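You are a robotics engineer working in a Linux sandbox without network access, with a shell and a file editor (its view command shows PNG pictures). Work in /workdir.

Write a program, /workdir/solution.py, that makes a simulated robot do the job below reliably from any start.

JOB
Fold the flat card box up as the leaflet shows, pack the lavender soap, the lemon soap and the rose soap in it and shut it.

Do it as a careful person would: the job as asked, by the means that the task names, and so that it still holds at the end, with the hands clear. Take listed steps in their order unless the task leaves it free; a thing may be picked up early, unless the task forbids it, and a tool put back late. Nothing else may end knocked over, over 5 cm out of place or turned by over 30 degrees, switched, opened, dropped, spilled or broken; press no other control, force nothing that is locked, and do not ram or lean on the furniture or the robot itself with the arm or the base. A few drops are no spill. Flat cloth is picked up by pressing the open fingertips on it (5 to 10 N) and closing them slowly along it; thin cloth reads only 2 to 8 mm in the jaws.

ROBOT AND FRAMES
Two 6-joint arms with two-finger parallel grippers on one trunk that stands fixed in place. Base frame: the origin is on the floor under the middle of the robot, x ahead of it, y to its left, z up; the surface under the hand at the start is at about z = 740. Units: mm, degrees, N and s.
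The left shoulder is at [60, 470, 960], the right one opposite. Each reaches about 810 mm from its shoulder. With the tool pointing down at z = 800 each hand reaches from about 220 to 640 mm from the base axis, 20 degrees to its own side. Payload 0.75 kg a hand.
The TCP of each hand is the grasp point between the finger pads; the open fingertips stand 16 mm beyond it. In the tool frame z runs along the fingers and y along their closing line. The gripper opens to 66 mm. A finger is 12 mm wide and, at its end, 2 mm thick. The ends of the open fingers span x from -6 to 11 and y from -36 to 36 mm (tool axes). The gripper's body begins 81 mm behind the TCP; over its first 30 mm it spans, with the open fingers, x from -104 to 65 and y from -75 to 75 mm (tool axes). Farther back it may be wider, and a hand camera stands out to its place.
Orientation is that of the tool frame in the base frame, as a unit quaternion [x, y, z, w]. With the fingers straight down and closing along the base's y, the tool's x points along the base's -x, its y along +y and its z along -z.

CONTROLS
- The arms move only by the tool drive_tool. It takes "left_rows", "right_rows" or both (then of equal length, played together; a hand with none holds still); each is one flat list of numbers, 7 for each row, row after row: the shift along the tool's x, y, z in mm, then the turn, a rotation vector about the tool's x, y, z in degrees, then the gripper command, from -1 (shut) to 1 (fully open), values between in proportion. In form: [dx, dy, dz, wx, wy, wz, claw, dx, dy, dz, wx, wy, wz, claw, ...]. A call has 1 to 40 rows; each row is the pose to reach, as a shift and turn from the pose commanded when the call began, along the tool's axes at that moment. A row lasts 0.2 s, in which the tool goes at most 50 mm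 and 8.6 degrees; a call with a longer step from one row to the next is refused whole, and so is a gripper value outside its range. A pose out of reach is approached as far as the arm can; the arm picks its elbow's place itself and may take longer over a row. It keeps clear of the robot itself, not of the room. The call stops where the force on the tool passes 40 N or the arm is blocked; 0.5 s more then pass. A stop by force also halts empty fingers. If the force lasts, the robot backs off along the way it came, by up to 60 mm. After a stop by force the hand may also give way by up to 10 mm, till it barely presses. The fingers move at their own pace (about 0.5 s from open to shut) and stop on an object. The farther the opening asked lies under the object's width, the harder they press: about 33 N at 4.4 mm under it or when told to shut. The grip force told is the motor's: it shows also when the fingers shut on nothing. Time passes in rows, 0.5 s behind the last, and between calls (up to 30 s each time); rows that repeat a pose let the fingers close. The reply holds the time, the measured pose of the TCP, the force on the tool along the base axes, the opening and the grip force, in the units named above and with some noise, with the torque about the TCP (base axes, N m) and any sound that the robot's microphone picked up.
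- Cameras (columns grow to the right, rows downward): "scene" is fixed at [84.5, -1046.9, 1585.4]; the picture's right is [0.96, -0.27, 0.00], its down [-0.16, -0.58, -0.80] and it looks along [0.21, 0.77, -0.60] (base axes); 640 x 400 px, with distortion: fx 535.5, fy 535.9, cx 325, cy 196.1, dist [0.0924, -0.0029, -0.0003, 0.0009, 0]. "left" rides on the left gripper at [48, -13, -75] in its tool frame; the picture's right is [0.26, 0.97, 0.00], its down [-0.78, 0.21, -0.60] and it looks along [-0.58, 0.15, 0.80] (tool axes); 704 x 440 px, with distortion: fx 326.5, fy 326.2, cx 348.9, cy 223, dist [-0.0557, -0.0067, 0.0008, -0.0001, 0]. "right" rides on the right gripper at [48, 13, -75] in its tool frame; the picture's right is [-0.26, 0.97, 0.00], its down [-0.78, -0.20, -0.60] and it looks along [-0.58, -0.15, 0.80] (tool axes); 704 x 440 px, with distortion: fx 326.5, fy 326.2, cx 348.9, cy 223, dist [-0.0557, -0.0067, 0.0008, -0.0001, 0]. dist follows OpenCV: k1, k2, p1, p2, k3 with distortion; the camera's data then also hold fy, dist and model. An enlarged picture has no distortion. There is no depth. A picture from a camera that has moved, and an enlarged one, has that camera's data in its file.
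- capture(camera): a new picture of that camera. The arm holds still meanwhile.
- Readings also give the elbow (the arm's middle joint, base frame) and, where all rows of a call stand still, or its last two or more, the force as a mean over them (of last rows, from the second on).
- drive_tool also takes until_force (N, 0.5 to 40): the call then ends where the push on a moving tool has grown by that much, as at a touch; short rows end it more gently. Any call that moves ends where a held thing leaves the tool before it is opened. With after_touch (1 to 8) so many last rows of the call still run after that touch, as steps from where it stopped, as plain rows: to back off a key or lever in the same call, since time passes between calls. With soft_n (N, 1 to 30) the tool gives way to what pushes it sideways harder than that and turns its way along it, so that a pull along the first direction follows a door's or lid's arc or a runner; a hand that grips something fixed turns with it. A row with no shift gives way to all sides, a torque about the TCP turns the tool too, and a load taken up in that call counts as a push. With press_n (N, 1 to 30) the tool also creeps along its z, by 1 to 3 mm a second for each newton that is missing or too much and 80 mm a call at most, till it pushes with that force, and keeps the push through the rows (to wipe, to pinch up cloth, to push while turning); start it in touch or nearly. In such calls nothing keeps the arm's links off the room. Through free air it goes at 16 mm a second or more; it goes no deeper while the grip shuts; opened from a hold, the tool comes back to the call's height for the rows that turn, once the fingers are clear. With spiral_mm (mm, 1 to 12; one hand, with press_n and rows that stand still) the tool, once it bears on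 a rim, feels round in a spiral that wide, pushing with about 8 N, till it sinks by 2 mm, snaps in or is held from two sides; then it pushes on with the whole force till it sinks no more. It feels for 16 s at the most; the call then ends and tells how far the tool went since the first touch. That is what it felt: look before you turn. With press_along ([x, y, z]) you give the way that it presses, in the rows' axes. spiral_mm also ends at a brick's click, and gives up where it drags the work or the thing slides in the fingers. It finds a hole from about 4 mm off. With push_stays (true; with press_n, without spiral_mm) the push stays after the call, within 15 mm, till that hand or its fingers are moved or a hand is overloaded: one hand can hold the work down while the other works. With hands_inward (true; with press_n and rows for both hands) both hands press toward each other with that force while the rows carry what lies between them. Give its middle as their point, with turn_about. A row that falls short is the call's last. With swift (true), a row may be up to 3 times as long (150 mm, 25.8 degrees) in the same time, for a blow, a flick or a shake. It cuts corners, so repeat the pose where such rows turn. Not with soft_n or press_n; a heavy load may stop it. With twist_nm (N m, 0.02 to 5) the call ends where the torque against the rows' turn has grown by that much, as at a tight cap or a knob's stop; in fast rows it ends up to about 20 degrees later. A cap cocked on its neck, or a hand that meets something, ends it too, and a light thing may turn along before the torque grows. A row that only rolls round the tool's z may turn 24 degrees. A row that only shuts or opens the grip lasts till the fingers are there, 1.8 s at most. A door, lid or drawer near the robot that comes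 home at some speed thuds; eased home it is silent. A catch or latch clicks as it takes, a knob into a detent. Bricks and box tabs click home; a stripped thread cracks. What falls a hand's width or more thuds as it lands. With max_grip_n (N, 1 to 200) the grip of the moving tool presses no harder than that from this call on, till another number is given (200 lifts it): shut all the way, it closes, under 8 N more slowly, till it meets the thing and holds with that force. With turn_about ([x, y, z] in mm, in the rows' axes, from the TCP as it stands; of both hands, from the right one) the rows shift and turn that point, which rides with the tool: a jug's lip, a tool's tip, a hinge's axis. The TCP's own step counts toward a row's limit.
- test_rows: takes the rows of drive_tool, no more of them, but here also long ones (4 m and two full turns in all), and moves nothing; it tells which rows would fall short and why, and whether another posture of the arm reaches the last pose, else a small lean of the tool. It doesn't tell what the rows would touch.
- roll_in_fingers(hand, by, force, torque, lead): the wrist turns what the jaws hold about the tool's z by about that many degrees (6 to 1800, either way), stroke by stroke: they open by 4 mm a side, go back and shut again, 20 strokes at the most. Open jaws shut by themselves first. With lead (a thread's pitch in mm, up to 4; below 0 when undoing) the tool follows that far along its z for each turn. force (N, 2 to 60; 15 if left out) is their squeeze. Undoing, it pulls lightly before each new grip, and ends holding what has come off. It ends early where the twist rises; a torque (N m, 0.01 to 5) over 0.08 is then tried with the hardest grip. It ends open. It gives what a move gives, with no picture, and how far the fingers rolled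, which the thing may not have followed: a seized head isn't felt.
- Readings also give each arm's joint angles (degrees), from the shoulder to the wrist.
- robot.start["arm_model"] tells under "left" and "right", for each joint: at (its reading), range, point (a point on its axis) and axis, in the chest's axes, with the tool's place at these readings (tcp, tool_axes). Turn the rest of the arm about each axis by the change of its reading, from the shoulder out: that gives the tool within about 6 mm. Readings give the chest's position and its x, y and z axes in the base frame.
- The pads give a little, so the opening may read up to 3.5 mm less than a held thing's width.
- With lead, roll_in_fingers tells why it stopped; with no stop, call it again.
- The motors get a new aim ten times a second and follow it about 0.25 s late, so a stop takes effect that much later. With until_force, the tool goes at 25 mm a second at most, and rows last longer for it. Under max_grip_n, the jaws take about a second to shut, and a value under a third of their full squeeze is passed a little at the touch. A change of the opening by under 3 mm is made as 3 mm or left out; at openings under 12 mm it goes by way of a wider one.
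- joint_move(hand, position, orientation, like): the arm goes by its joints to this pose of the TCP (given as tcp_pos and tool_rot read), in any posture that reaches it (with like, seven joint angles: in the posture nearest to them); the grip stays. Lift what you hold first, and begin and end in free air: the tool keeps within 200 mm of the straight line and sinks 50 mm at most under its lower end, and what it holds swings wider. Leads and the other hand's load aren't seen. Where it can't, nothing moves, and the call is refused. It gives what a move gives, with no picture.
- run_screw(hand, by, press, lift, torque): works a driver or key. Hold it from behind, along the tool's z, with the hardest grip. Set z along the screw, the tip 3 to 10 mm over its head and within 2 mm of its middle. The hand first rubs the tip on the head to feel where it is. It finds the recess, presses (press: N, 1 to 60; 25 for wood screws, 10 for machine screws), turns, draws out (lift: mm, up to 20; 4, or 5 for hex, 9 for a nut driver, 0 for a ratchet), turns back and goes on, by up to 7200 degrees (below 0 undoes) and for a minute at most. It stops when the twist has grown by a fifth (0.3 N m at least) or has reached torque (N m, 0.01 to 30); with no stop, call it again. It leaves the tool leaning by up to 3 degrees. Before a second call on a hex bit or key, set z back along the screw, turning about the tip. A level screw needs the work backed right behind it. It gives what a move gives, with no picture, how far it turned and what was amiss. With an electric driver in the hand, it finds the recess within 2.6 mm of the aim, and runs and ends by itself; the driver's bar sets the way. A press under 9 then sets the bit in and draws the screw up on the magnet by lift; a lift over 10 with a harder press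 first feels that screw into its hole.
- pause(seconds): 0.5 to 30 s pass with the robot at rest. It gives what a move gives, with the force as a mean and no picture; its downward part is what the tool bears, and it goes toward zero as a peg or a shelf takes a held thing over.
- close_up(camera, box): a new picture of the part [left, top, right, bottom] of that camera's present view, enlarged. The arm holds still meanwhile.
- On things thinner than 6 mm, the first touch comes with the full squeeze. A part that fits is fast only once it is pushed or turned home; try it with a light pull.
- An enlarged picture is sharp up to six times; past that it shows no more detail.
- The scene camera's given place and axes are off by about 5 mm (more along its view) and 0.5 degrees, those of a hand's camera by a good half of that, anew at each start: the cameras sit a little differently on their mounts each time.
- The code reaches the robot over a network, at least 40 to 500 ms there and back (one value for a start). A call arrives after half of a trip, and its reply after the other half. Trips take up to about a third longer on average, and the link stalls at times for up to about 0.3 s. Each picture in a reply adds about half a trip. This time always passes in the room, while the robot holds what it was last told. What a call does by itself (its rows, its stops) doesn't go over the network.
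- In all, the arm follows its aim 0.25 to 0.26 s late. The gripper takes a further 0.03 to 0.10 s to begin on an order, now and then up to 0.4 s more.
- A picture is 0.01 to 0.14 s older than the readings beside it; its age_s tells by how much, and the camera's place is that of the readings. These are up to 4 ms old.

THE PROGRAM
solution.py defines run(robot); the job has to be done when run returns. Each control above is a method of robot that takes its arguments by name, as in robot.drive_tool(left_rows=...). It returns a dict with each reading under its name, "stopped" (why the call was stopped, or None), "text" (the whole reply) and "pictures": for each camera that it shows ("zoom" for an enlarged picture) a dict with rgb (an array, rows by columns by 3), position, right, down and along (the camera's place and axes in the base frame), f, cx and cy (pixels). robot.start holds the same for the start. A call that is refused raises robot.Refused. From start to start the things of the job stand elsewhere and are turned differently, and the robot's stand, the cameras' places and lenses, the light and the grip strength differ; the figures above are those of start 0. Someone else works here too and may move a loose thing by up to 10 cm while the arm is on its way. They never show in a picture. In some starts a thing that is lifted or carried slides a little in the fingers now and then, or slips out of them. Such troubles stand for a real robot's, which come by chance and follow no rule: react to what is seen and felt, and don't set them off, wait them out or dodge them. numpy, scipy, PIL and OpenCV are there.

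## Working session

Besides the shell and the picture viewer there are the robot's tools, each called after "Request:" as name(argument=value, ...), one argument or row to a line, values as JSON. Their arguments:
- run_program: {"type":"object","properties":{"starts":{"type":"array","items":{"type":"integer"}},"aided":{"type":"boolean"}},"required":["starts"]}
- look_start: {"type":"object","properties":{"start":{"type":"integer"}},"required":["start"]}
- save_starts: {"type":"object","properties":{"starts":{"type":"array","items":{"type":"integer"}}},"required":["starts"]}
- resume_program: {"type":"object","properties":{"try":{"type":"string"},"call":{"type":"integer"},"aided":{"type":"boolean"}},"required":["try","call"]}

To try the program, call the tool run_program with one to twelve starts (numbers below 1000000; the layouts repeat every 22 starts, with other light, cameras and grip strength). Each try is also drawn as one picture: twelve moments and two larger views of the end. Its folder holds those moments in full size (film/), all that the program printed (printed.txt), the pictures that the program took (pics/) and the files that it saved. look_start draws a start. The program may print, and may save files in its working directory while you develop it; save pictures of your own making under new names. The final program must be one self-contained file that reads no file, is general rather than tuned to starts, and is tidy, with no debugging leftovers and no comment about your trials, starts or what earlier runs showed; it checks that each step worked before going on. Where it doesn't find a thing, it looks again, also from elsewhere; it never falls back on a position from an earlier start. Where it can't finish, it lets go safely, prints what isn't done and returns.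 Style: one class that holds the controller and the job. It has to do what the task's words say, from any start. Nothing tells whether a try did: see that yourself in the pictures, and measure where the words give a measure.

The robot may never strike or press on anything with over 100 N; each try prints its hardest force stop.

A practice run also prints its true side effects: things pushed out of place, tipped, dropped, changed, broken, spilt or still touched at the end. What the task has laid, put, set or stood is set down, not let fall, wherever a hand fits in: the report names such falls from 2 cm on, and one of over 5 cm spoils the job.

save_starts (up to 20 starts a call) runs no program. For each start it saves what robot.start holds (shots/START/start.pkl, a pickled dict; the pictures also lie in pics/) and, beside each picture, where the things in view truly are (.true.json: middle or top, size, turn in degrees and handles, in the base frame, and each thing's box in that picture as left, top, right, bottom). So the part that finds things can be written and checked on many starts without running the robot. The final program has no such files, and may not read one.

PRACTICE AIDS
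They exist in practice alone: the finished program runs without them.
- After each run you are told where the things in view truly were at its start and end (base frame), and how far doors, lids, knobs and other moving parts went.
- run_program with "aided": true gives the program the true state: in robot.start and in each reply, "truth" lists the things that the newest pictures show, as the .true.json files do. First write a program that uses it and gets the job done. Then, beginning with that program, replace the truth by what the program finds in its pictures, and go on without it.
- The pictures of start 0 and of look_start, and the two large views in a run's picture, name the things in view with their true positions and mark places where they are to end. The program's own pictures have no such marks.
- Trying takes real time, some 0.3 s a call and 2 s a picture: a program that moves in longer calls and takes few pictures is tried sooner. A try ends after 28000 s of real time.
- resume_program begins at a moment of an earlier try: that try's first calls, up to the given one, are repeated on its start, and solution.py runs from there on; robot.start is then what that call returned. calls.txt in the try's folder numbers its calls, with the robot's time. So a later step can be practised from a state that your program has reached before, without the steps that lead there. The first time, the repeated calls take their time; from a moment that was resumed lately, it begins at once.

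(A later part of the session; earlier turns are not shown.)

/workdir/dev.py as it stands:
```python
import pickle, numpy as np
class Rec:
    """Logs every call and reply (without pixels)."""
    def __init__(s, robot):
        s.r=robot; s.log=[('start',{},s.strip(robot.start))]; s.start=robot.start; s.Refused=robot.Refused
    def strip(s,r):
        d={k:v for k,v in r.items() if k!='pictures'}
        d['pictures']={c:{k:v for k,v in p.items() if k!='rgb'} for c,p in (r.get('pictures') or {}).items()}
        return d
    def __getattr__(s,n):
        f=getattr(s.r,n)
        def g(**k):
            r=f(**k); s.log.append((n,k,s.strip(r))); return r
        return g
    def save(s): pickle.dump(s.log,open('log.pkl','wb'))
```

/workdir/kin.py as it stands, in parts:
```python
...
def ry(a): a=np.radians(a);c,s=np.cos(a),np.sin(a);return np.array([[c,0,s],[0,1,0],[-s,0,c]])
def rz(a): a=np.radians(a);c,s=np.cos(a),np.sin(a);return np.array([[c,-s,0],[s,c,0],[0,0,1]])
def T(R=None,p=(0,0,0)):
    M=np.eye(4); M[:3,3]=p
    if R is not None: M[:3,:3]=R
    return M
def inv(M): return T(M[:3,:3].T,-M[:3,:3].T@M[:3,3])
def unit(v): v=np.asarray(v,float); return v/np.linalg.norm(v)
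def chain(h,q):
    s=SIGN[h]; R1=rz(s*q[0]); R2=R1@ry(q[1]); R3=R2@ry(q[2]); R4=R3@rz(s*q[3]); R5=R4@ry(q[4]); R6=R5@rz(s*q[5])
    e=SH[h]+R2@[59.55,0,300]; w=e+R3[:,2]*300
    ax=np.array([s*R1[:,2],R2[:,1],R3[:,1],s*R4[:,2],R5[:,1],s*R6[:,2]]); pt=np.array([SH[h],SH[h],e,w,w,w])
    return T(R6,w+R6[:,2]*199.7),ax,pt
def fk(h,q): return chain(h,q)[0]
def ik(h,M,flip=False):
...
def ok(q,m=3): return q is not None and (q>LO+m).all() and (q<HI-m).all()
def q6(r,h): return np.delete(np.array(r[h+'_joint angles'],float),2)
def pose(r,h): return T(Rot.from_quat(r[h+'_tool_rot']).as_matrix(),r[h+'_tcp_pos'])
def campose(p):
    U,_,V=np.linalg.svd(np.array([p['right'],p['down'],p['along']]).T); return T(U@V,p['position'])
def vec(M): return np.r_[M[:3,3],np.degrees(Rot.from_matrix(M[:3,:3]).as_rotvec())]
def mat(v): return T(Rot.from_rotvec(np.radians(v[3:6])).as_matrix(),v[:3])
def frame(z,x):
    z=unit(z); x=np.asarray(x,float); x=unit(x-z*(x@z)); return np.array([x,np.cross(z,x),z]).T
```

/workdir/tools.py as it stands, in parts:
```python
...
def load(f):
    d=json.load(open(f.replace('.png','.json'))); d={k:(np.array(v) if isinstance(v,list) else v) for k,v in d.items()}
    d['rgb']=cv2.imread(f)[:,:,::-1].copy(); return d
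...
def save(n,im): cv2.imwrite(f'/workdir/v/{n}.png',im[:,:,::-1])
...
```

View /workdir/v/s.png

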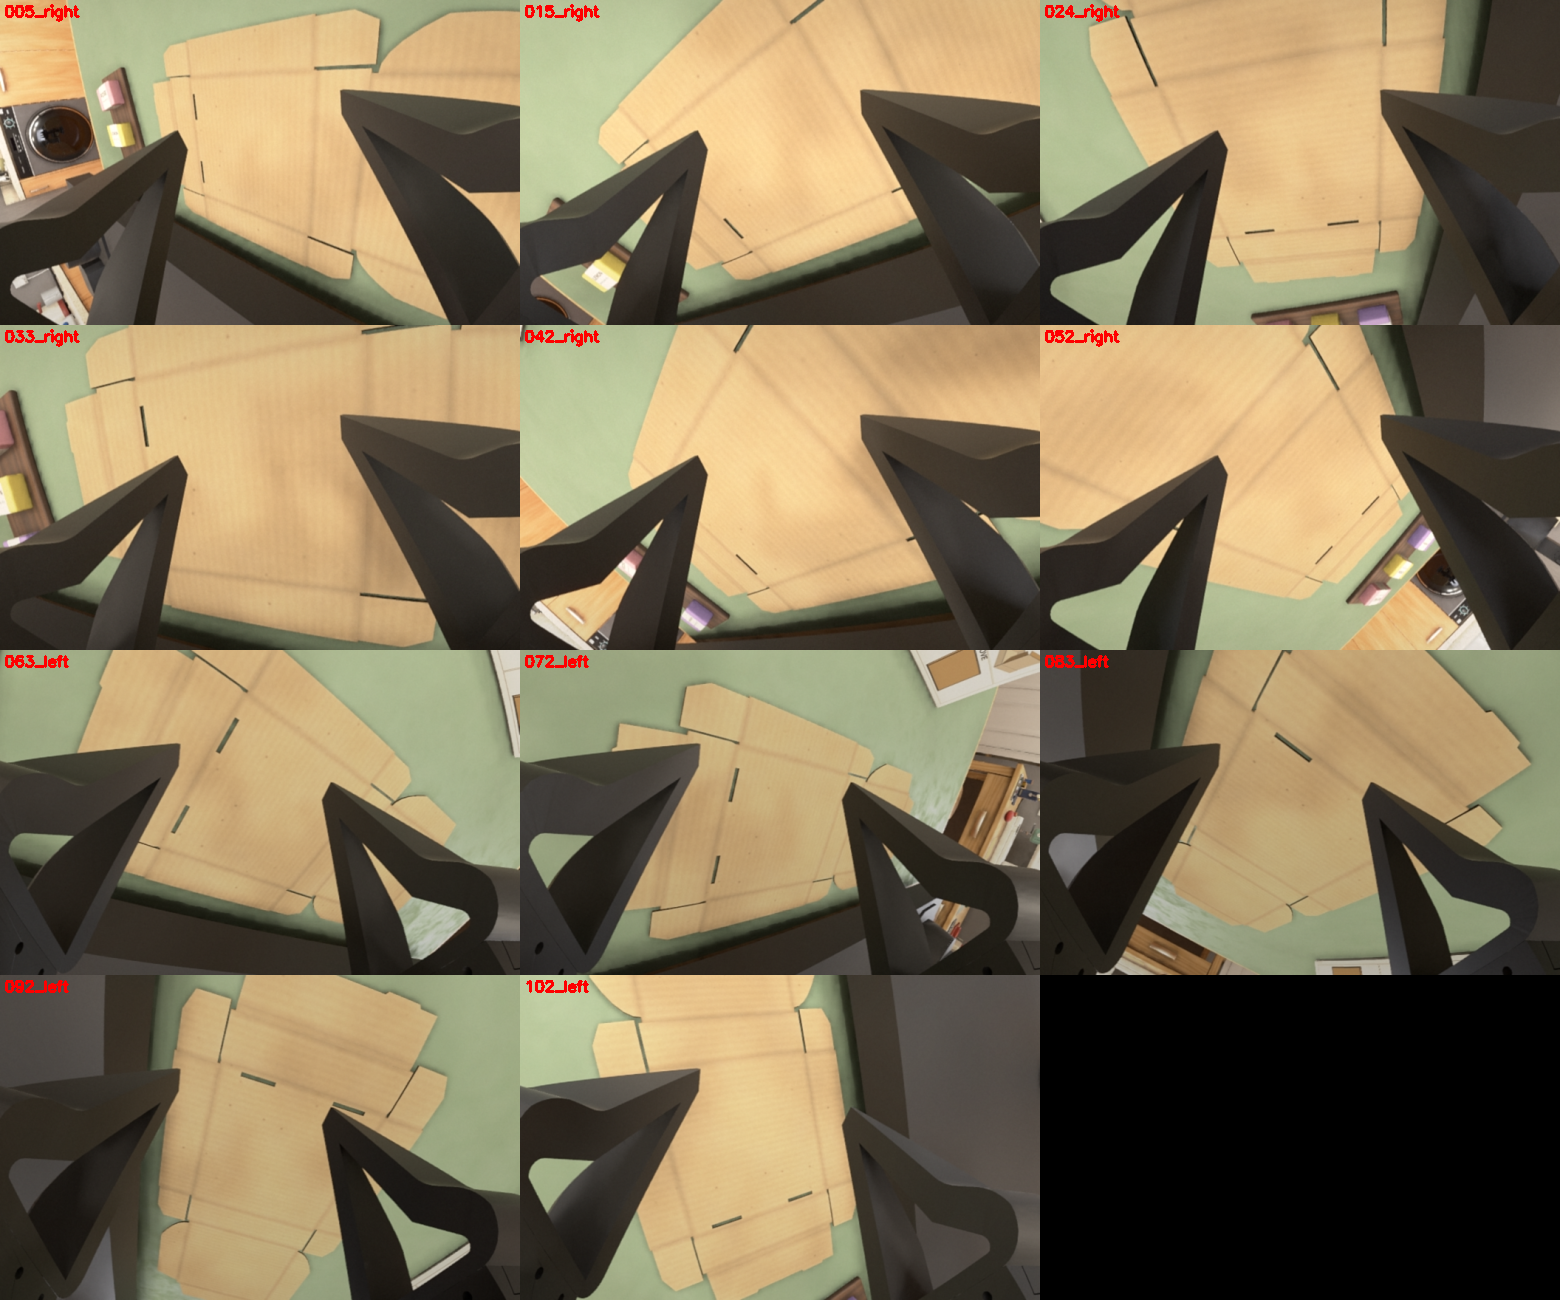

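```bash
cd /workdir; cat > flat.py <<'E'
from kin import *
import cv2
from scipy.optimize import least_squares
from scipy.ndimage import map_coordinates
HALF=[(0,197.3),(32.3,197.3),(34,200.3),(66,200.3),(67.7,197.3),(85.7,197.3),(88.5,145),(92.5,145),(92.5,96.5),(94.3,96.5),(94.3,153.3),(127,153.3),(137,133.3),(137,93),(138.7,93),(138.7,-93),(137,-93),(137,-127.7),(127,-147.3),(94.3,-147.3),(94.3,-96.5),(91.3,-96.5),(91.3,-144.5),(87.3,-144.5),(87.3,-150),(95,-151.5),(103,-157),(110,-165),(116,-174),(121.5,-184),(126.3,-194.5),(126.3,-305),(87.3,-320),(87.3,-327.5),(81.5,-327.5),(70.3,-367.5),(0,-367.5)]
SLOT=[(32,88),(32,92.5),(68.3,92.5),(68.3,88)]
def outline(half=HALF):
    h=np.array(half,float); return np.vstack([h,(h*[-1,1])[-2:0:-1]])
def samples(step=4,half=HALF):
    o=outline(half); P=[];N=[];I=[]
    for i,(a,b) in enumerate(zip(o,np.roll(o,-1,0))):
        L=np.linalg.norm(b-a)
        if L<9: continue
        d=(b-a)/L
        if abs(d[0])<.01 and 91<abs(a[0])<95: continue
        for t in np.arange(2.5,L-2,step): P.append(a+d*t); N.append([-d[1],d[0]]); I.append(i)
    return np.c_[P,np.zeros(len(P))],np.c_[N,np.zeros(len(P))],np.array(I)
def pix(c,q):
    x,y=q[...,0]/q[...,2],q[...,1]/q[...,2]
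    if 'dist' in c:
        k1,k2,p1,p2,k3=c['dist']; r=np.minimum(x*x+y*y,3); g=1+k1*r+k2*r*r
        x,y=x*g+2*p1*x*y+p2*(r+2*x*x), y*g+p1*(r+2*y*y)+2*p2*x*y
    return np.stack([c['f']*x+c['cx'],c.get('fy',c['f'])*y+c['cy']],-1)
def app(M,P): return np.asarray(P,float)@M[:3,:3].T+M[:3,3]
def fitflat(c,X,half=HALF,ranges=(45,30,20,12,7,4,3,3),full=False):
    # X: box(floor bottom at z=0) -> camera
    im=c['rgb'].astype(np.float32); F=cv2.GaussianBlur(im[...,0]-im[...,1],(0,0),.8); G=cv2.GaussianBlur(im[...,1],(0,0),.8)
    P0,N,I=samples(half=half); H,W=F.shape
    for rg in ranges:
        cam=inv(X)[:3,3]; P=P0.copy(); P[:,2]=np.where(((cam-P0)*N).sum(1)>0,0,3)
        q=app(X,P); u=pix(c,q); t=pix(c,app(X,P+np.cross(N,[0,0,1])))-u; n=np.c_[-t[:,1],t[:,0]]; n/=np.linalg.norm(n,axis=1)[:,None]
        n*=np.sign(((pix(c,app(X,P+N))-u)*n).sum(1))[:,None]
        s=np.arange(-rg-4,rg+4.1,.5); L=u[:,None]+n[:,None]*s[:,None]
        f=map_coordinates(F,[L[...,1],L[...,0]],order=1,cval=np.nan); g=map_coordinates(G,[L[...,1],L[...,0]],order=1,cval=np.nan)
        d=(f[:,6:-10]-f[:,10:-6]); good=(f[:,:-16]>12)&(f[:,16:]<-2)&(g[:,16:]>70)&(g[:,:-16]>70)
        d=np.nan_to_num(np.where(good,d,0)); k=d.argmax(1); v=(d.max(1)>6)&(q[:,2]>30)&(k>0)&(k<d.shape[1]-1)
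        i=np.arange(len(k)); k=np.clip(k,1,d.shape[1]-2); a,b,e=d[i,k-1],d[i,k],d[i,k+1]; off=s[8:-8][k]+.5*np.clip((a-e)/(2*(a-2*b+e)-1e-9),-.5,.5)
        m=(u+n*off[:,None])[v]; Pv=P[v]; nv=n[v]; X0=X
        if v.sum()<20: return X,0,9
        res=lambda x: np.r_[((pix(c,app(mat(x)@X0,Pv))-m)*nv).sum(1),x[:3]*.02,x[3:]*.02]
        r=least_squares(res,np.zeros(6),loss='cauchy',f_scale=max(rg/6,.4)); X=mat(r.x)@X0
    e=r.fun[:-6]
    if full: return X,P[v],N[v],I[v],m,nv,e
    return X,(abs(e)<1).sum(),np.median(abs(e))
E
cat > cal1.py <<'E'
from flat import *; from tools import *; import sys
np.set_printoptions(precision=1,suppress=True,linewidth=200)
def data(run):
    log=pickle.load(open(f'runs/{run}/log.pkl','rb')); fs=sorted(glob.glob(f'runs/{run}/pics/*.png'))[3:]
    b=[t for t in log[0][2]['truth'] if t['name']=='flat card box'][0]; B=T(rz(b['yaw']+180),b['centre'][:2]+[740])
    out=[];k=0
    for i,(n,a,r) in enumerate(log):
        if n=='capture':
            h=a['camera']; c=load(fs[k]); k+=1; C=campose(c); X,cnt,e=fitflat(c,inv(C)@B)
            j=log[i-1]; cmd=T(Rot.from_quat(j[1]['orientation']).as_matrix(),j[1]['position'])
            out.append(dict(h=h,f=fs[k-1],C=C,Ct=B@inv(X),q=q6(j[2],h),M=pose(j[2],h),cmd=cmd,qp=q6(log[i-2][2] if log[i-2][0]!='capture' else log[i-3][2],h),n=cnt,e=e,B=B))
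    return out
if __name__=='__main__':
    D={r:data(r) for r in sys.argv[1:]}; pickle.dump(D,open('cal1.pkl','wb'))
    for d in D[sys.argv[1]]: print(d['f'][-13:-4],d['n'],round(d['e'],2),d['q'],vec(inv(d['C'])@d['Ct']),ik(d['h'],d['cmd'])-d['q'])
E
python3 cal1.py 005_start4 005_start0
```

```text
005_right 250 0.1 [ 35.9   9.8 120.8  58.8  20.  161.6] [-6.5  0.6 12.6 -1.2  2.5 -2.4] [ 0.2 -0.3  0.1  0.9 -0.1 -0.5]
007_right 168 0.08 [ 59.3  23.9 101.  -13.1  50.5 -34.5] [-4.5  3.8  6.5  1.2  0.7 -3. ] [ 0.2 -0.3 -1.  -0.3  0.1 -0.4]
010_right 164 0.16 [  61.7   47.5   51.7  -14.4   73.7 -164.9] [-7.1 -1.9  3.2  0.3  3.2 -0.5] [ 0.3 -0.4 -1.4 -0.1  0.3 -0.1]
012_right 106 0.09 [64.4 43.9 69.9  1.  67.1 73.2] [ 0.3 -1.   5.8 -1.8  0.6 -2.4] [ 0.2 -2.2 -0.   0.1  0.   0.5]
015_right 149 0.06 [ 53.9  29.   83.5  -7.9  58.9 -98.8] [-5.8  2.2  5.5  1.9  2.  -1.8] [-0.3 -2.  -0.1 -0.1 -0.3 -0.2]
017_right 128 0.11 [  52.8   36.9   77.3   -0.2   56.9 -131.7] [-5.4  1.7  5.6  1.4  2.8 -1.2] [-0.2 -0.2 -1.4  0.1  0.2 -0.2]
019_right 190 0.2 [  61.    46.1   45.4  -11.3   71.7 -166.4] [-6.2 -1.7  5.1  0.2  3.  -0.6] [ 0.1 -0.6 -1.  -0.3 -0.1 -0.5]
021_right 235 0.18 [  59.6   46.9   54.3  -17.    76.  -119.8] [-5.8  2.5  3.5  1.9  2.1 -0.9] [-0.2 -0.7  0.4 -0.2 -0.3  0.5]
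024_right 161 0.11 [ 58.2  27.9  87.8   0.   66.5 -35. ] [-3.6  3.   5.9  1.5  0.2 -2.8] [-0.4 -1.8 -0.   0.4 -0.2  0.4]
026_right 135 0.09 [ 58.1  32.1  88.7  -3.2  56.5 -34.1] [-3.5  3.5  6.1  1.4  0.6 -3. ] [-0.2 -0.5  0.1 -0.  -0.6 -0. ]
028_right 193 0.15 [ 57.4  27.2  84.1  -2.8  79.  -43.1] [-4.3  3.4  5.4  1.7 -0.1 -2.4] [-0.2 -2.  -0.8 -0.   0.2 -0.2]
031_right 157 0.11 [ 57.3  28.9  86.4   5.4  67.  -25.4] [-3.4  2.4  6.3  1.3  0.1 -3. ] [-0.3 -0.3 -0.2  0.3 -0.2  0.4]
033_right 129 0.07 [ 60.4  25.4 104.2 -30.   26.5 -98.6] [-6.8  1.4  6.2  1.   2.2 -2.2] [ 0.2 -1.8 -0.2  0.5 -0.3 -0.9]
035_right 188 0.11 [ 46.6  19.6  95.    1.9  64.5 -68.5] [-4.7  2.   6.1  2.1  1.1 -2.3] [-0.3 -1.5 -1.3  0.4  0.6  0.3]
038_right 162 0.11 [ 48.7  32.5  87.2   6.4  65.4 -43.2] [-2.9  2.9  5.8  1.8  0.4 -2.8] [ 0.1 -0.1 -1.4  0.2  0.3  0.3]
040_right 170 0.09 [  49.3   40.6   65.6    1.4   68.7 -123.8] [-5.   1.4  5.8  1.7  2.4 -0.9] [ 0.3 -0.4 -1.3  0.2  0.3 -0.4]
042_right 160 0.07 [ 52.7  19.2 115.2 -14.6  21.7 -76.8] [-5.6  1.7  8.7  0.8  2.5 -2.6] [ 0.3 -1.8  0.4 -0.6 -0.7  1. ]
045_right 200 0.12 [  44.7   58.2   40.5   14.2   76.9 -145.4] [-4.9 -0.3  7.1  1.   2.9 -0.3] [-0.3 -0.8 -0.5  0.5 -0.4 -0.3]
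047_right 177 0.13 [ 43.3  18.3 108.1  14.2  46.5 -84. ] [-4.4  1.1  7.2  1.7  2.1 -2.2] [-0.2 -1.7  0.1 -0.  -0.3  0.5]
049_right 186 0.09 [  41.3   36.5   67.4   10.1   70.9 -129. ] [-5.1  0.7  7.1  1.5  2.6 -0.8] [-0.2 -0.4 -1.1 -0.1  0.1 -0.1]
052_right 164 0.09 [ 34.3  23.  104.4  34.4  65.4 -47.6] [-2.8  0.3  6.9  2.1  0.5 -2.6] [-0.3 -1.8  0.2  0.6 -0.2  0.2]
054_right 172 0.19 [ 65.2  40.   65.5  -7.1  62.5 160.4] [-4.2 -2.1  5.1 -0.8  2.9 -0.9] [ 0.2 -0.4 -1.1 -0.1 -0.   0.4]
/058_left 87 0.11 [ 54.8  29.5  91.8  34.1  37.9 100.1] [-0.9  4.8 -3.3  0.6  0.8  0.2] [ 0.1 -0.4 -0.1  0.1 -0.3  0.5]
/061_left 244 0.24 [ 54.8  27.6  86.2   2.2  70.6 -45.4] [ 4.1 -1.7 -4.  -0.1 -1.2 -1. ] [-0.4 -1.9 -0.9 -0.  -0.1 -0.6]
/063_left 233 0.17 [  52.9   21.    94.9  -10.5   48.6 -102. ] [-1.9 -3.4 -3.  -0.9 -0.3 -1. ] [-0.4 -1.9  0.2  0.2 -0.5 -0.8]
/065_left 282 0.16 [  43.1   33.1   69.4    1.8   68.7 -135.3] [-2.1 -2.1 -2.5 -1.5  0.1 -0. ] [-0.2 -0.3 -1.4  0.2  0.4 -0.2]
/068_left 101 0.1 [ 60.3  24.  108.  -47.5  28.9 -58.4] [-1.9 -5.6 -4.6  0.3 -0.3 -1.3] [ 0.3 -1.8 -0.1 -0.3 -0.2  0.3]
/070_left 192 0.18 [  50.9   55.7   40.2   -0.4   85.8 -119.1] [-2.  -2.7 -3.4 -1.4 -0.4  0. ] [-0.4 -0.6 -1.2  0.4  0.2 -0.3]
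/072_left 278 0.17 [  39.7   10.5  119.    28.5   14.7 -159.1] [-1.8 -2.  -3.5 -0.8  0.4 -0.7] [-0.3 -1.5  0.1  0.2 -0.4 -0.1]
/075_left 150 0.09 [ 62.7  52.   41.4  -2.8  78.1 146. ] [-1.5  4.   0.9 -0.3  1.1  0.9] [ 0.3 -0.5 -1.3 -0.1  0.2  0.1]
/078_left 121 0.09 [ 65.   61.6  33.5 -10.   84.7 166.1] [-2.1  1.9  0.9 -0.9  0.8  1.1] [ 0.1  0.1 -2.3 -0.1  1.   0.5]
/080_left 235 0.22 [  55.5   24.2  108.1  -31.6   18.2 -103.1] [-4.5 -3.4 -3.6 -0.1 -0.2 -1.2] [-0.5 -1.8 -0.   0.7 -0.3 -1.2]
/083_left 220 0.13 [ 48.1  18.3 109.3  20.   50.5 -35.6] [ 5.   1.7 -3.7  0.3 -1.  -1.1] [-0.4 -1.6  0.   0.5 -0.1  0. ]
/085_left 236 0.13 [ 44.7  22.3  89.4   2.5  64.9 -78.9] [ 0.4 -2.9 -3.8 -0.9 -0.7 -0.9] [-0.4 -0.3 -1.2  0.2  0.2 -0.7]
/087_left 113 0.13 [ 44.6  28.4 105.6  71.9  28.7 103.2] [-5.   0.9 -5.8  0.4  1.6  0. ] [-0.1 -0.4 -0.3 -0.3  0.2  1.1]
/090_left 127 0.09 [61.4 33.1 86.  -1.6 65.8 -4.3] [ 5.5  0.6 -3.3  1.  -0.9 -0.8] [ 0.3 -0.4 -1.1 -0.1  0.2 -0.4]
/092_left 247 0.17 [ 57.4  22.   90.4   1.   75.  -31.3] [ 5.  -0.5 -3.6  0.3 -1.3 -0.9] [-0.3 -1.7 -0.   0.1  0.3 -0.3]
/095_left 248 0.13 [  42.3   34.6   66.    -0.2   80.6 -107.1] [-0.4 -2.5 -2.8 -1.4 -0.6 -0.3] [-0.2 -0.6 -0.9 -0.2 -0.2 -0.4]
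/097_left 117 0.1 [ 48.5  46.5  65.2  23.9  53.7 155.5] [-4.8  0.3 -2.4 -0.8  1.6  0.5] [ 0.3 -0.5 -0.9  0.4 -0.   0. ]
/100_left 96 0.07 [ 47.   38.2  90.1  50.6  39.  134.9] [-4.   2.2 -4.9  0.1  1.5  0. ] [-0.4 -2.1  0.3  1.  -0.3 -0.9]
/102_left 174 0.11 [ 47.5  50.8  40.6  35.8  85.6 116.2] [ 1.1  6.  -3.9  0.6  0.7  1.1] [ 0.3 -0.5 -1.2 -0.   0.1 -0.2]
/104_left 152 0.09 [ 65.2  55.4  43.    4.6  78.4 109.2] [ 1.9  5.  -0.4  0.6  1.   0.9] [-0.  -0.6 -0.1 -0.3 -0.2 -0.1]
/107_left 268 0.2 [  49.5   32.8   69.    -1.8   59.  -161.6] [-4.   1.2 -1.2 -1.   0.6  0. ] [-0.4 -2.1  0.1 -0.  -0.4 -0.2]
/109_left 139 0.13 [  48.2   54.6   46.8    3.4   86.6 -125.2] [-1.1 -2.  -3.4 -1.5 -0.4  0.1] [-0.4 -0.6 -0.9  0.2  0.1  0.4]
```

```bash
cd /workdir; cat > cal2.py <<'E'
from flat import *; import pickle
np.set_printoptions(precision=2,suppress=True,linewidth=200)
D=pickle.load(open('cal1.pkl','rb'))
def grav(h,q):
    M,ax,pt=chain(h,q); e,w=pt[2],pt[3]
    ms=[(.8,SH[h]*.35+e*.65,2),(.8,(e+w)/2,3),(1.0,w+M[:3,2]*70+M[:3,0]*-5,6)]
    return np.array([sum(np.cross((p-pt[j])/1000,[0,0,-9.81*m])@ax[j] for m,p,n in ms if j<n) for j in range(6)])
def fit(ds,use):
    h=ds[0]['h']
    def res(x):
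        P=dict(zip(['off','mount','flex','back','base','mot'],x.reshape(-1,6))); out=[]
        for d in ds:
            q=ik(h,d['M'],d['q'][4]<0); g=grav(h,q); dq=P['off']+P['flex']*g+P['back']*np.tanh(g/.05)+P['mot']*np.sign(q-d['qp'])
            S=T(None,SH[h]); C=S@mat(P['base'])@inv(S)@fk(h,q+dq)@inv(d['M'])@d['C']@mat(P['mount'])
            # error at a point 200 mm ahead of the camera
            E=inv(C@T(None,[0,0,150]))@d['Ct']@T(None,[0,0,150]); v=vec(E); out.append(v*[1,1,1,4,4,4])
        pr=[P[k]*(.05 if k in use else 1e3) for k in P]
        return np.r_[np.ravel(out),np.ravel(pr)]
    r=least_squares(res,np.zeros(36),loss='soft_l1',f_scale=1); e=r.fun[:-36].reshape(-1,6)/[1,1,1,4,4,4]
    print(h,use,'rms',np.sqrt((e**2).mean(0)))
    for k,v in zip(['off','mount','flex','back','base','mot'],r.x.reshape(-1,6)):
        if k in use: print('    ',k,v)
for run in D:
  for h in SIGN:
    ds=[d for d in D[run] if d['h']==h and d['n']>110]
    for use in (['off','mount'],['off','mount','flex'],['off','mount','flex','back','mot','base']): fit(ds,use)
E
python3 cal2.py
```

```text
left ['off', 'mount'] rms [0.6  0.4  0.31 0.16 0.22 0.05]
     off [-0.75 -0.02 -0.02  1.36  0.9  -1.72]
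     mount [ 1.12  0.77 -1.59 -0.03  0.45 -0.42]
left ['off', 'mount', 'flex'] rms [0.57 0.38 0.27 0.16 0.22 0.07]
     off [-0.75  0.01 -0.29  1.36  0.88 -1.62]
     mount [ 1.23  0.77 -1.64 -0.02  0.39 -0.33]
     flex [-0.   -0.    0.08  0.14  0.08 -3.  ]
left ['off', 'mount', 'flex', 'back', 'mot', 'base'] rms [0.44 0.4  0.21 0.1  0.13 0.07]
     off [-0.1  -0.18 -0.14  1.32  1.07 -2.87]
     mount [-0.93  1.81 -3.04  0.    1.37 -1.85]
     flex [ 0.    0.01  0.04 -0.1  -0.23  1.23]
     back [ 0.   -0.18 -0.14 -0.06  0.03 -0.32]
     base [ 3.88  2.89 -3.64  0.08  0.07  0.1 ]
     mot [ 0.02  0.01 -0.02 -0.03 -0.02  0.01]
right ['off', 'mount'] rms [0.73 0.63 0.79 0.1  0.08 0.08]
     off [ 0.69  0.76 -1.01 -2.18  0.95 -1.66]
     mount [-0.8   0.47  4.41  0.04 -0.39  0.72]
right ['off', 'mount', 'flex'] rms [0.54 0.63 0.49 0.12 0.08 0.08]
     off [ 0.69  1.31 -0.93 -2.21  0.96 -1.25]
     mount [-1.1   0.71  4.1   0.01 -0.17  0.37]
     flex [-0.   -0.05 -0.04 -0.34  0.08 -3.48]
right ['off', 'mount', 'flex', 'back', 'mot', 'base'] rms [0.31 0.32 0.22 0.07 0.08 0.05]
     off [ 0.34  0.07 -0.27 -2.2   0.8  -2.12]
     mount [-0.11  0.91  4.11  0.07 -0.71  1.06]
     flex [ 0.   -0.01  0.16  0.11  0.6   1.28]
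     back [ 0.    0.07 -0.27  0.01 -0.07 -0.14]
     base [ 2.79  3.61 -2.31  0.14 -0.02  0.34]
     mot [ 0.   -0.   -0.02 -0.01 -0.02 -0.02]
left ['off', 'mount'] rms [0.36 0.67 0.44 0.13 0.15 0.11]
     off [ 0.59  0.14 -0.19 -2.02  0.33 -0.72]
     mount [-1.58 -1.97 -4.16  0.05 -0.12  0.28]
left ['off', 'mount', 'flex'] rms [0.35 0.64 0.42 0.13 0.14 0.1 ]
     off [ 0.58  0.21 -0.38 -1.97  0.35 -1.15]
     mount [-1.94 -2.16 -3.83  0.06  0.13 -0.04]
     flex [ 0.   -0.01  0.05  0.77  0.27 -0.42]
left ['off', 'mount', 'flex', 'back', 'mot', 'base'] rms [0.29 0.49 0.33 0.1  0.1  0.09]
     off [ 0.4  -0.65  0.2  -2.07  0.6  -1.63]
     mount [-2.87 -1.31 -4.76  0.13  0.54 -0.61]
     flex [-0.    0.03 -0.09  0.53 -0.15  0.67]
     back [ 0.   -0.65  0.2  -0.    0.06  0.1 ]
     base [ 2.65 -0.22 -4.33  0.4   0.46 -0.4 ]
     mot [-0.01 -0.04 -0.08 -0.01 -0.07 -0.08]
right ['off', 'mount'] rms [0.51 0.47 0.55 0.1  0.16 0.13]
     off [-0.2  -0.04  0.2   0.47 -0.15 -1.44]
     mount [ 2.51  1.67  5.57  0.25  0.48 -0.73]
right ['off', 'mount', 'flex'] rms [0.5  0.42 0.49 0.12 0.15 0.1 ]
     off [-0.19  0.02 -0.03  0.48 -0.12 -1.37]
     mount [ 2.43  1.44  5.87  0.24  0.52 -0.81]
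     flex [-0.   -0.01  0.06  0.67  0.46 -6.3 ]
right ['off', 'mount', 'flex', 'back', 'mot', 'base'] rms [0.39 0.33 0.42 0.1  0.14 0.07]
     off [-0.02 -0.3  -0.05  0.4   0.03 -2.17]
     mount [ 3.26  2.68  4.38  0.26 -0.01  0.01]
     flex [-0.    0.    0.11 -0.63  0.22  0.53]
     back [-0.   -0.3  -0.05  0.11  0.02 -0.31]
     base [ 1.55 -0.29 -3.76 -0.12  0.19 -0.02]
     mot [ 0.    0.   -0.04 -0.01 -0.09 -0.05]
```

```bash
cd /workdir; cat > cal3.py <<'E'
from flat import *; import pickle
np.set_printoptions(precision=2,suppress=True,linewidth=200)
for run in ('005_start4','005_start0'):
  log=pickle.load(open(f'runs/{run}/log.pkl','rb'))
  for h in SIGN:
    prev=q6(log[0][2],h); E=[];S=[];Q=[];TA=[]
    for n,a,r in log[1:]:
        if n!='joint_move': continue
        if a['hand']==h:
            q=ik(h,pose(r,h),q6(r,h)[4]<0); cmd=T(Rot.from_quat(a['orientation']).as_matrix(),a['position']); qc=ik(h,cmd,q[4]<0)
            M,ax,pt=chain(h,q); J=np.c_[np.cross(ax,(M[:3,3]-pt)/1000),ax]
            TA.append(J@np.r_[r[h+'_contact_force'],r[h+'_ft_torque']]); E.append(qc-q);S.append(q-prev);Q.append(q)
        prev=q6(r,h)
    E,S,Q,TA=map(np.array,(E,S,Q,TA)); print(run,h)
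    for j in range(6):
        r_e=np.array([np.linalg.norm((chain(h,q)[2][2]-SH[h])[:2]) for q in Q])/300; fa=np.sin(np.radians(Q[:,1]+Q[:,2])); 
        k=abs(S[:,j])>3
        A=np.c_[np.sign(S[:,j]),np.ones(len(S)),r_e-.6][k]; x=np.linalg.lstsq(A,E[k,j],rcond=None)[0]
        A2=np.c_[E[:,j],np.ones(len(S))]; y=np.linalg.lstsq(A2,TA[:,j],rcond=None)[0]
        print(j+1,'fric,sag,re',x,'res',(A@x-E[k,j]).std().round(2),' Nm/deg',y,(A2@y-TA[:,j]).std().round(2))
    if h=='right' and run=='005_start4':
        for e,s,t in zip(E,S,TA): print(e,s.round(0),t)
E
python3 cal3.py
```

```text
005_start4 left
1 fric,sag,re [ 0.26 -0.03 -0.1 ] res 0.1  Nm/deg [0.02 0.14] 0.63
2 fric,sag,re [ 0.74 -1.06 -0.65] res 0.17  Nm/deg [0.2  1.01] 1.27
3 fric,sag,re [ 0.61 -0.61 -0.2 ] res 0.29  Nm/deg [-4.37 -1.98] 1.29
4 fric,sag,re [ 0.18  0.19 -0.37] res 0.24  Nm/deg [0.16 0.01] 0.17
5 fric,sag,re [ 0.22 -0.03  0.33] res 0.22  Nm/deg [4.44 0.54] 1.81
6 fric,sag,re [ 0.4  -0.09  0.18] res 0.25  Nm/deg [-0.18 -0.01] 0.06
005_start4 right
1 fric,sag,re [ 0.24 -0.01 -0.15] res 0.06  Nm/deg [-1.3  -0.19] 0.43
2 fric,sag,re [ 0.78 -1.03 -1.12] res 0.16  Nm/deg [-0.11  0.32] 1.1
3 fric,sag,re [ 0.63 -0.55  0.5 ] res 0.26  Nm/deg [-3.72 -1.6 ] 1.63
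4 fric,sag,re [0.24 0.1  0.07] res 0.3  Nm/deg [-0.09  0.  ] 0.15
5 fric,sag,re [ 0.19 -0.1  -0.38] res 0.29  Nm/deg [1.34 0.32] 1.99
6 fric,sag,re [ 0.38 -0.05  0.32] res 0.3  Nm/deg [-0.12  0.  ] 0.08
[-0.26 -1.14 -0.37 -0.08  0.46 -0.39] [-73. -41.  29.  -0.  12. -72.] [ 0.29 -0.18 -2.8   0.19 -1.98  0.11]
[ 0.25 -0.27  0.02  0.88 -0.2  -0.52] [ 44.  11.  40.  59. -81. 170.] [-0.6  -0.87 -0.56  0.01 -0.19 -0.02]
[ 0.23 -0.35 -0.94 -0.31  0.09 -0.35] [  23.   14.  -20.  -72.   31. -196.] [-0.5   0.22  2.53  0.23  1.5   0.14]
[ 0.25 -0.35 -1.4   0.03  0.39 -0.36] [   2.   24.  -49.   -1.   23. -130.] [-1.05  1.82  3.99  0.07  3.03  0.06]
[ 0.23 -2.18 -0.03  0.17 -0.01  0.44] [  3.  -4.  18.  15.  -7. 238.] [-0.49 -0.64 -3.88 -0.29 -2.84 -0.1 ]
[-0.27 -2.   -0.03 -0.18 -0.39 -0.29] [ -11.  -15.   13.   -9.   -8. -172.] [ 0.39  0.54 -2.29  0.19 -1.96  0.14]
[-0.22 -0.21 -1.45  0.08  0.23 -0.22] [ -1.   8.  -6.   8.  -2. -33.] [0.46 0.75 3.13 0.11 2.14 0.05]
[ 0.1  -0.72 -0.78 -0.29 -0.25 -0.48] [  8.   9. -32. -11.  15. -35.] [-1.25  1.72  4.02  0.05  3.38  0.1 ]
[-0.29 -0.79  0.44 -0.17 -0.38  0.43] [-1.  1.  9. -6.  4. 47.] [ 0.22 -1.55 -1.12 -0.04 -0.38 -0.04]
[-0.34 -1.89  0.01  0.41 -0.22  0.3 ] [ -1. -19.  33.  17.  -9.  85.] [ 0.55 -0.32 -3.37  0.05 -2.26 -0.1 ]
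[-0.22 -0.47  0.07 -0.05 -0.51 -0.04] [ -0.   4.   1.  -3. -10.   1.] [ 0.26 -1.68 -1.06  0.03 -0.09 -0.1 ]
[-0.2  -1.99 -0.78 -0.08  0.14 -0.22] [-1. -5. -5.  0. 23. -9.] [-0.26  2.05  0.95 -0.06 -0.38  0.09]
[-0.31 -0.31 -0.23  0.35  0.01  0.36] [ -0.   2.   2.   8. -12.  18.] [-0.3  -1.55 -1.3  -0.15 -0.26 -0.09]
[ 0.15 -1.75 -0.22  0.66 -0.21 -1.17] [  3.  -4.  18. -36. -41. -73.] [-0.49  0.82 -2.44 -0.25 -1.24  0.02]
[-0.19 -1.5  -1.34  0.25  0.64  0.32] [-14.  -6.  -9.  32.  38.  30.] [-0.17  1.71  1.08 -0.26 -0.04 -0.14]
[ 0.1  -0.03 -1.49  0.31  0.42  0.31] [ 2. 13. -8.  4.  1. 25.] [ 0.18  0.41  2.96 -0.18  2.06 -0.08]
[ 0.28 -0.36 -1.32  0.1   0.26 -0.33] [  1.   8. -22.  -5.   3. -81.] [0.21 1.34 3.55 0.18 2.49 0.15]
[ 0.37 -1.78  0.44 -0.83 -0.9   1.09] [  3. -21.  50. -16. -47.  47.] [-0.38  0.99 -1.95 -0.13 -1.05  0.  ]
[-0.31 -0.8  -0.52  0.41 -0.41 -0.44] [ -8.  39. -75.  29.  55. -69.] [ 0.91  1.82  4.11 -0.12  3.64  0.08]
[-0.26 -1.73  0.15 -0.13 -0.36  0.55] [ -1. -40.  68.   0. -30.  61.] [-0.15  0.4  -2.73  0.14 -1.77 -0.06]
[-0.18 -0.48 -0.95 -0.2  -0.11 -0.1 ] [ -2.  18. -41.  -4.  25. -45.] [ 0.5   1.45  3.98 -0.06  2.67  0.08]
[-0.25 -1.76  0.22  0.57 -0.16  0.18] [ -7. -14.  37.  24.  -6.  81.] [-0.75  0.22 -2.52  0.2  -1.72 -0.14]
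[ 0.26 -0.43 -1.19 -0.03  0.01  0.31] [ 31.  17. -39. -42.  -3. 208.] [-0.66  1.12  4.   -0.03  2.92 -0.07]
[-0.19 -1.44  0.01 -0.02 -0.08 -0.54] [ -73.  -41.   15.    7.   39. -168.] [ 0.1  -0.29 -3.05  0.   -2.11  0.12]
005_start0 left
1 fric,sag,re [ 0.19 -0.    0.05] res 0.08  Nm/deg [-0.83 -0.09] 0.42
2 fric,sag,re [ 0.82 -1.01 -1.51] res 0.12  Nm/deg [-0.04  0.53] 1.05
3 fric,sag,re [ 0.6  -0.52  0.35] res 0.25  Nm/deg [-3.99 -2.03] 1.68
4 fric,sag,re [ 0.29  0.05 -0.3 ] res 0.23  Nm/deg [0.22 0.04] 0.14
5 fric,sag,re [ 0.18 -0.06  0.02] res 0.3  Nm/deg [1.62 0.08] 1.98
6 fric,sag,re [0.45 0.03 0.05] res 0.15  Nm/deg [-0.2   0.01] 0.06
005_start0 right
1 fric,sag,re [ 0.22 -0.04  0.05] res 0.08  Nm/deg [-1.48 -0.03] 0.42
2 fric,sag,re [ 0.67 -1.01 -0.78] res 0.11  Nm/deg [-0.03  0.48] 0.94
3 fric,sag,re [ 0.46 -0.56 -0.13] res 0.14  Nm/deg [-4.83 -2.39] 1.27
4 fric,sag,re [ 0.16  0.16 -0.27] res 0.22  Nm/deg [-0.04 -0.02] 0.18
5 fric,sag,re [ 0.14 -0.01  0.26] res 0.17  Nm/deg [2.99 0.31] 1.81
6 fric,sag,re [ 0.39 -0.11  0.12] res 0.24  Nm/deg [-0.18 -0.02] 0.05
```

```bash
cd /workdir
cat > ctl.py <<'E'
from flat import *
import pickle
HANDS=('left','right')
FRICTION=np.array([.23,.75,.55,.2,.2,.4])
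def sag(q): return np.array([0,-1.03-1.0*(np.sin(np.radians(q[1]+11.2))-.6),-.55,0,0,0])
def blend(A,B,t):
    return T(A[:3,:3]@Rot.from_rotvec(t*Rot.from_matrix(A[:3,:3].T@B[:3,:3]).as_rotvec()).as_matrix(),A[:3,3]+t*(B[:3,3]-A[:3,3]))
def near(h,M,q0):
    best=None
    for f in (False,True):
        q=ik(h,M,f)
        if q is None: raise ValueError('out of reach')
        q[[3,5]]+=360*np.round((q0[[3,5]]-q[[3,5]])/360)
        if best is None or abs(q-q0).sum()<abs(best-q0).sum(): best=q
    return best
class Ctl:
    def __init__(s,robot):
        s.robot=robot; s.off={h:np.zeros(6) for h in HANDS}; s.slip={h:np.zeros(6) for h in HANDS}
        s.mount={h:inv(pose(robot.start,h))@campose(robot.start['pictures'][h]) for h in HANDS}; s.mount0=dict(s.mount)
        s.q={}; s.read(robot.start); s.aim=dict(s.q); s.cmd={h:fk(h,s.q[h]+sag(s.q[h])) for h in HANDS}; s.gap={h:66. for h in HANDS}; s.calls=0
    def read(s,r):
        s.last=r
        for h in HANDS: s.q[h]=near(h,pose(r,h),q6(r,h))
    def tool(s,h): return fk(h,s.q[h]+s.off[h])
    def goal(s,h): return fk(h,s.aim[h]+s.off[h])
    def sync(s,h,q):
        M=fk(h,q+sag(q)); r=s.robot.joint_move(hand=h,position=list(M[:3,3]),orientation=list(Rot.from_matrix(M[:3,:3]).as_quat()),like=list(np.insert(q,2,0)))
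        s.read(r); s.cmd[h]=M; s.aim[h]=q; s.slip[h]=np.clip((q-s.q[h])/FRICTION,-1,1)
    def move(s,speed=80,turn=30,joint=False,**paths):
        """paths: hand -> list of pose | (pose,gap) | joint vector"""
        n=max(len(p) for p in paths.values()); Q={h:[] for h in paths}; q={h:s.aim[h] for h in paths}; g=dict(s.gap)
        for k in range(n):
            seg={}; m=1
            for h,p in paths.items():
                w=p[min(k,len(p)-1)]; W,gap=w if isinstance(w,tuple) else (w,g[h]); A=fk(h,q[h]+s.off[h])
                qe=W-s.off[h] if W.shape==(6,) else near(h,W,q[h]+s.off[h])-s.off[h]; W=fk(h,qe+s.off[h]); d=vec(inv(A)@W)
                m=max(m,np.linalg.norm(d[:3])/speed*5,np.linalg.norm(d[3:])/turn*5,abs(qe-q[h]).max()/turn*(5 if joint else 2.5),abs(gap-g[h])/20)
                if joint:
                    Ms=[fk(h,q[h]+(qe-q[h])*t) for t in np.linspace(0,1,11)]; D=np.array([vec(inv(a)@b) for a,b in zip(Ms,Ms[1:])])
                    m=max(m,np.linalg.norm(D[:,:3],axis=1).max()*50/speed,np.linalg.norm(D[:,3:],axis=1).max()*50/turn)
                seg[h]=(A,W,q[h],qe,g[h],gap)
            m=int(np.ceil(m-1e-6))
            for h,(A,W,q0,qe,g0,g1) in seg.items():
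                for t in np.arange(1,m+1)/m:
                    q[h]=q0+(qe-q0)*t if joint else near(h,blend(A,W,t),q[h]+s.off[h])-s.off[h]
                    if not ok(q[h],0): raise ValueError(f'joint limit {h} {q[h]}')
                    Q[h].append((q[h],g0+(g1-g0)*t))
                g[h]=g1
        return s.play(Q)
    def play(s,Q,**kw):
        n=len(next(iter(Q.values())))
        for a in range(0,n,40):
            rows={}; end={}
            for h in Q:
                out=[]; back=inv(s.cmd[h])
                for k,(q,g) in enumerate(Q[h][a:a+40]):
                    s.slip[h]=np.clip(s.slip[h]+(q-s.aim[h])/.08,-1,1); s.aim[h]=q; s.gap[h]=g
                    end[h]=fk(h,q+sag(q)+FRICTION*s.slip[h]); out+=[*vec(back@end[h]),float(np.clip(g/33-1,-1,1))]
                rows[h+'_rows']=[round(float(x),4) for x in out]
            r=s.robot.drive_tool(**rows,**kw); s.cmd.update(end); s.read(r)
            odd=[k for k in r if not k.startswith(('left_','right_','chest','time','text','pictures','stopped')) and 'allow a turn' not in k]
            if r['stopped'] or odd: print('  !',r['time_s'],r['stopped'],{k:r[k] for k in odd})
        return r
    def err(s,h): return s.tool(h)[:3,3]-s.goal(h)[:3,3]
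    def shot(s,h):
        c=s.robot.capture(camera=h)['pictures'][h]; return c
E
cat > solution.py <<'E'
import sys; sys.path.insert(0,'/workdir')
from ctl import *
from dev import Rec
np.set_printoptions(precision=2,suppress=True,linewidth=200)
def run(robot):
    robot=Rec(robot); rng=np.random.default_rng(1); j=Ctl(robot)
    try:
        j.sync('left',ik('left',T(ry(180),[400,620,1050])))
        j.sync('right',ik('right',T(ry(180),[400,-150,950])))
        cam=robot.start['pictures']['scene']; C=campose(cam); p=np.array([420,-100,900.])
        d=unit(p-C[:3,3]); z=unit(np.cross(d,np.cross([0,0,-1],d))*-1); z*=-np.sign(z[2])
        z=unit(np.cross(d,[0,0,1])); z*=np.sign(z[1]); print(d,z)
        for x,gap in ((d,66),(d,0),(np.cross(z,d),0),(-d,30)):
            M=T(frame(z,x),p+z*60); q=ik('right',M); print(q)
            if not ok(q): continue
            j.move(joint=True,speed=150,turn=35,right=[(q,gap)]); print(j.err('right'))
            u=pix({k:v for k,v in cam.items()},app(inv(C),p)); robot.close_up(camera='scene',box=[int(u[0]-120),int(u[1]-75),int(u[0]+120),int(u[1]+75)]); j.shot('right')
        p0=np.array([380,-50,850.]); R0=rz(50)@ry(160); j.move(joint=True,speed=150,turn=35,right=[ik('right',T(R0,p0))])
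        for k in range(40):
            sp=[15,40,80,150][k%4]; L=[3,8,20,50][k//4%4]; p=j.goal('right')[:3,3]; d=rng.normal(size=3); d=unit(unit(d)+(p0-p)/60)*L
            q0=j.q['right']; j.move(speed=sp,right=[T(R0,p+d)]); print(sp,L,j.err('right'),j.q['right']-j.aim['right'],j.slip['right'])
    finally: robot.save()
E
cat > sumr.py <<'E'
E
```

```text
(no output)
```

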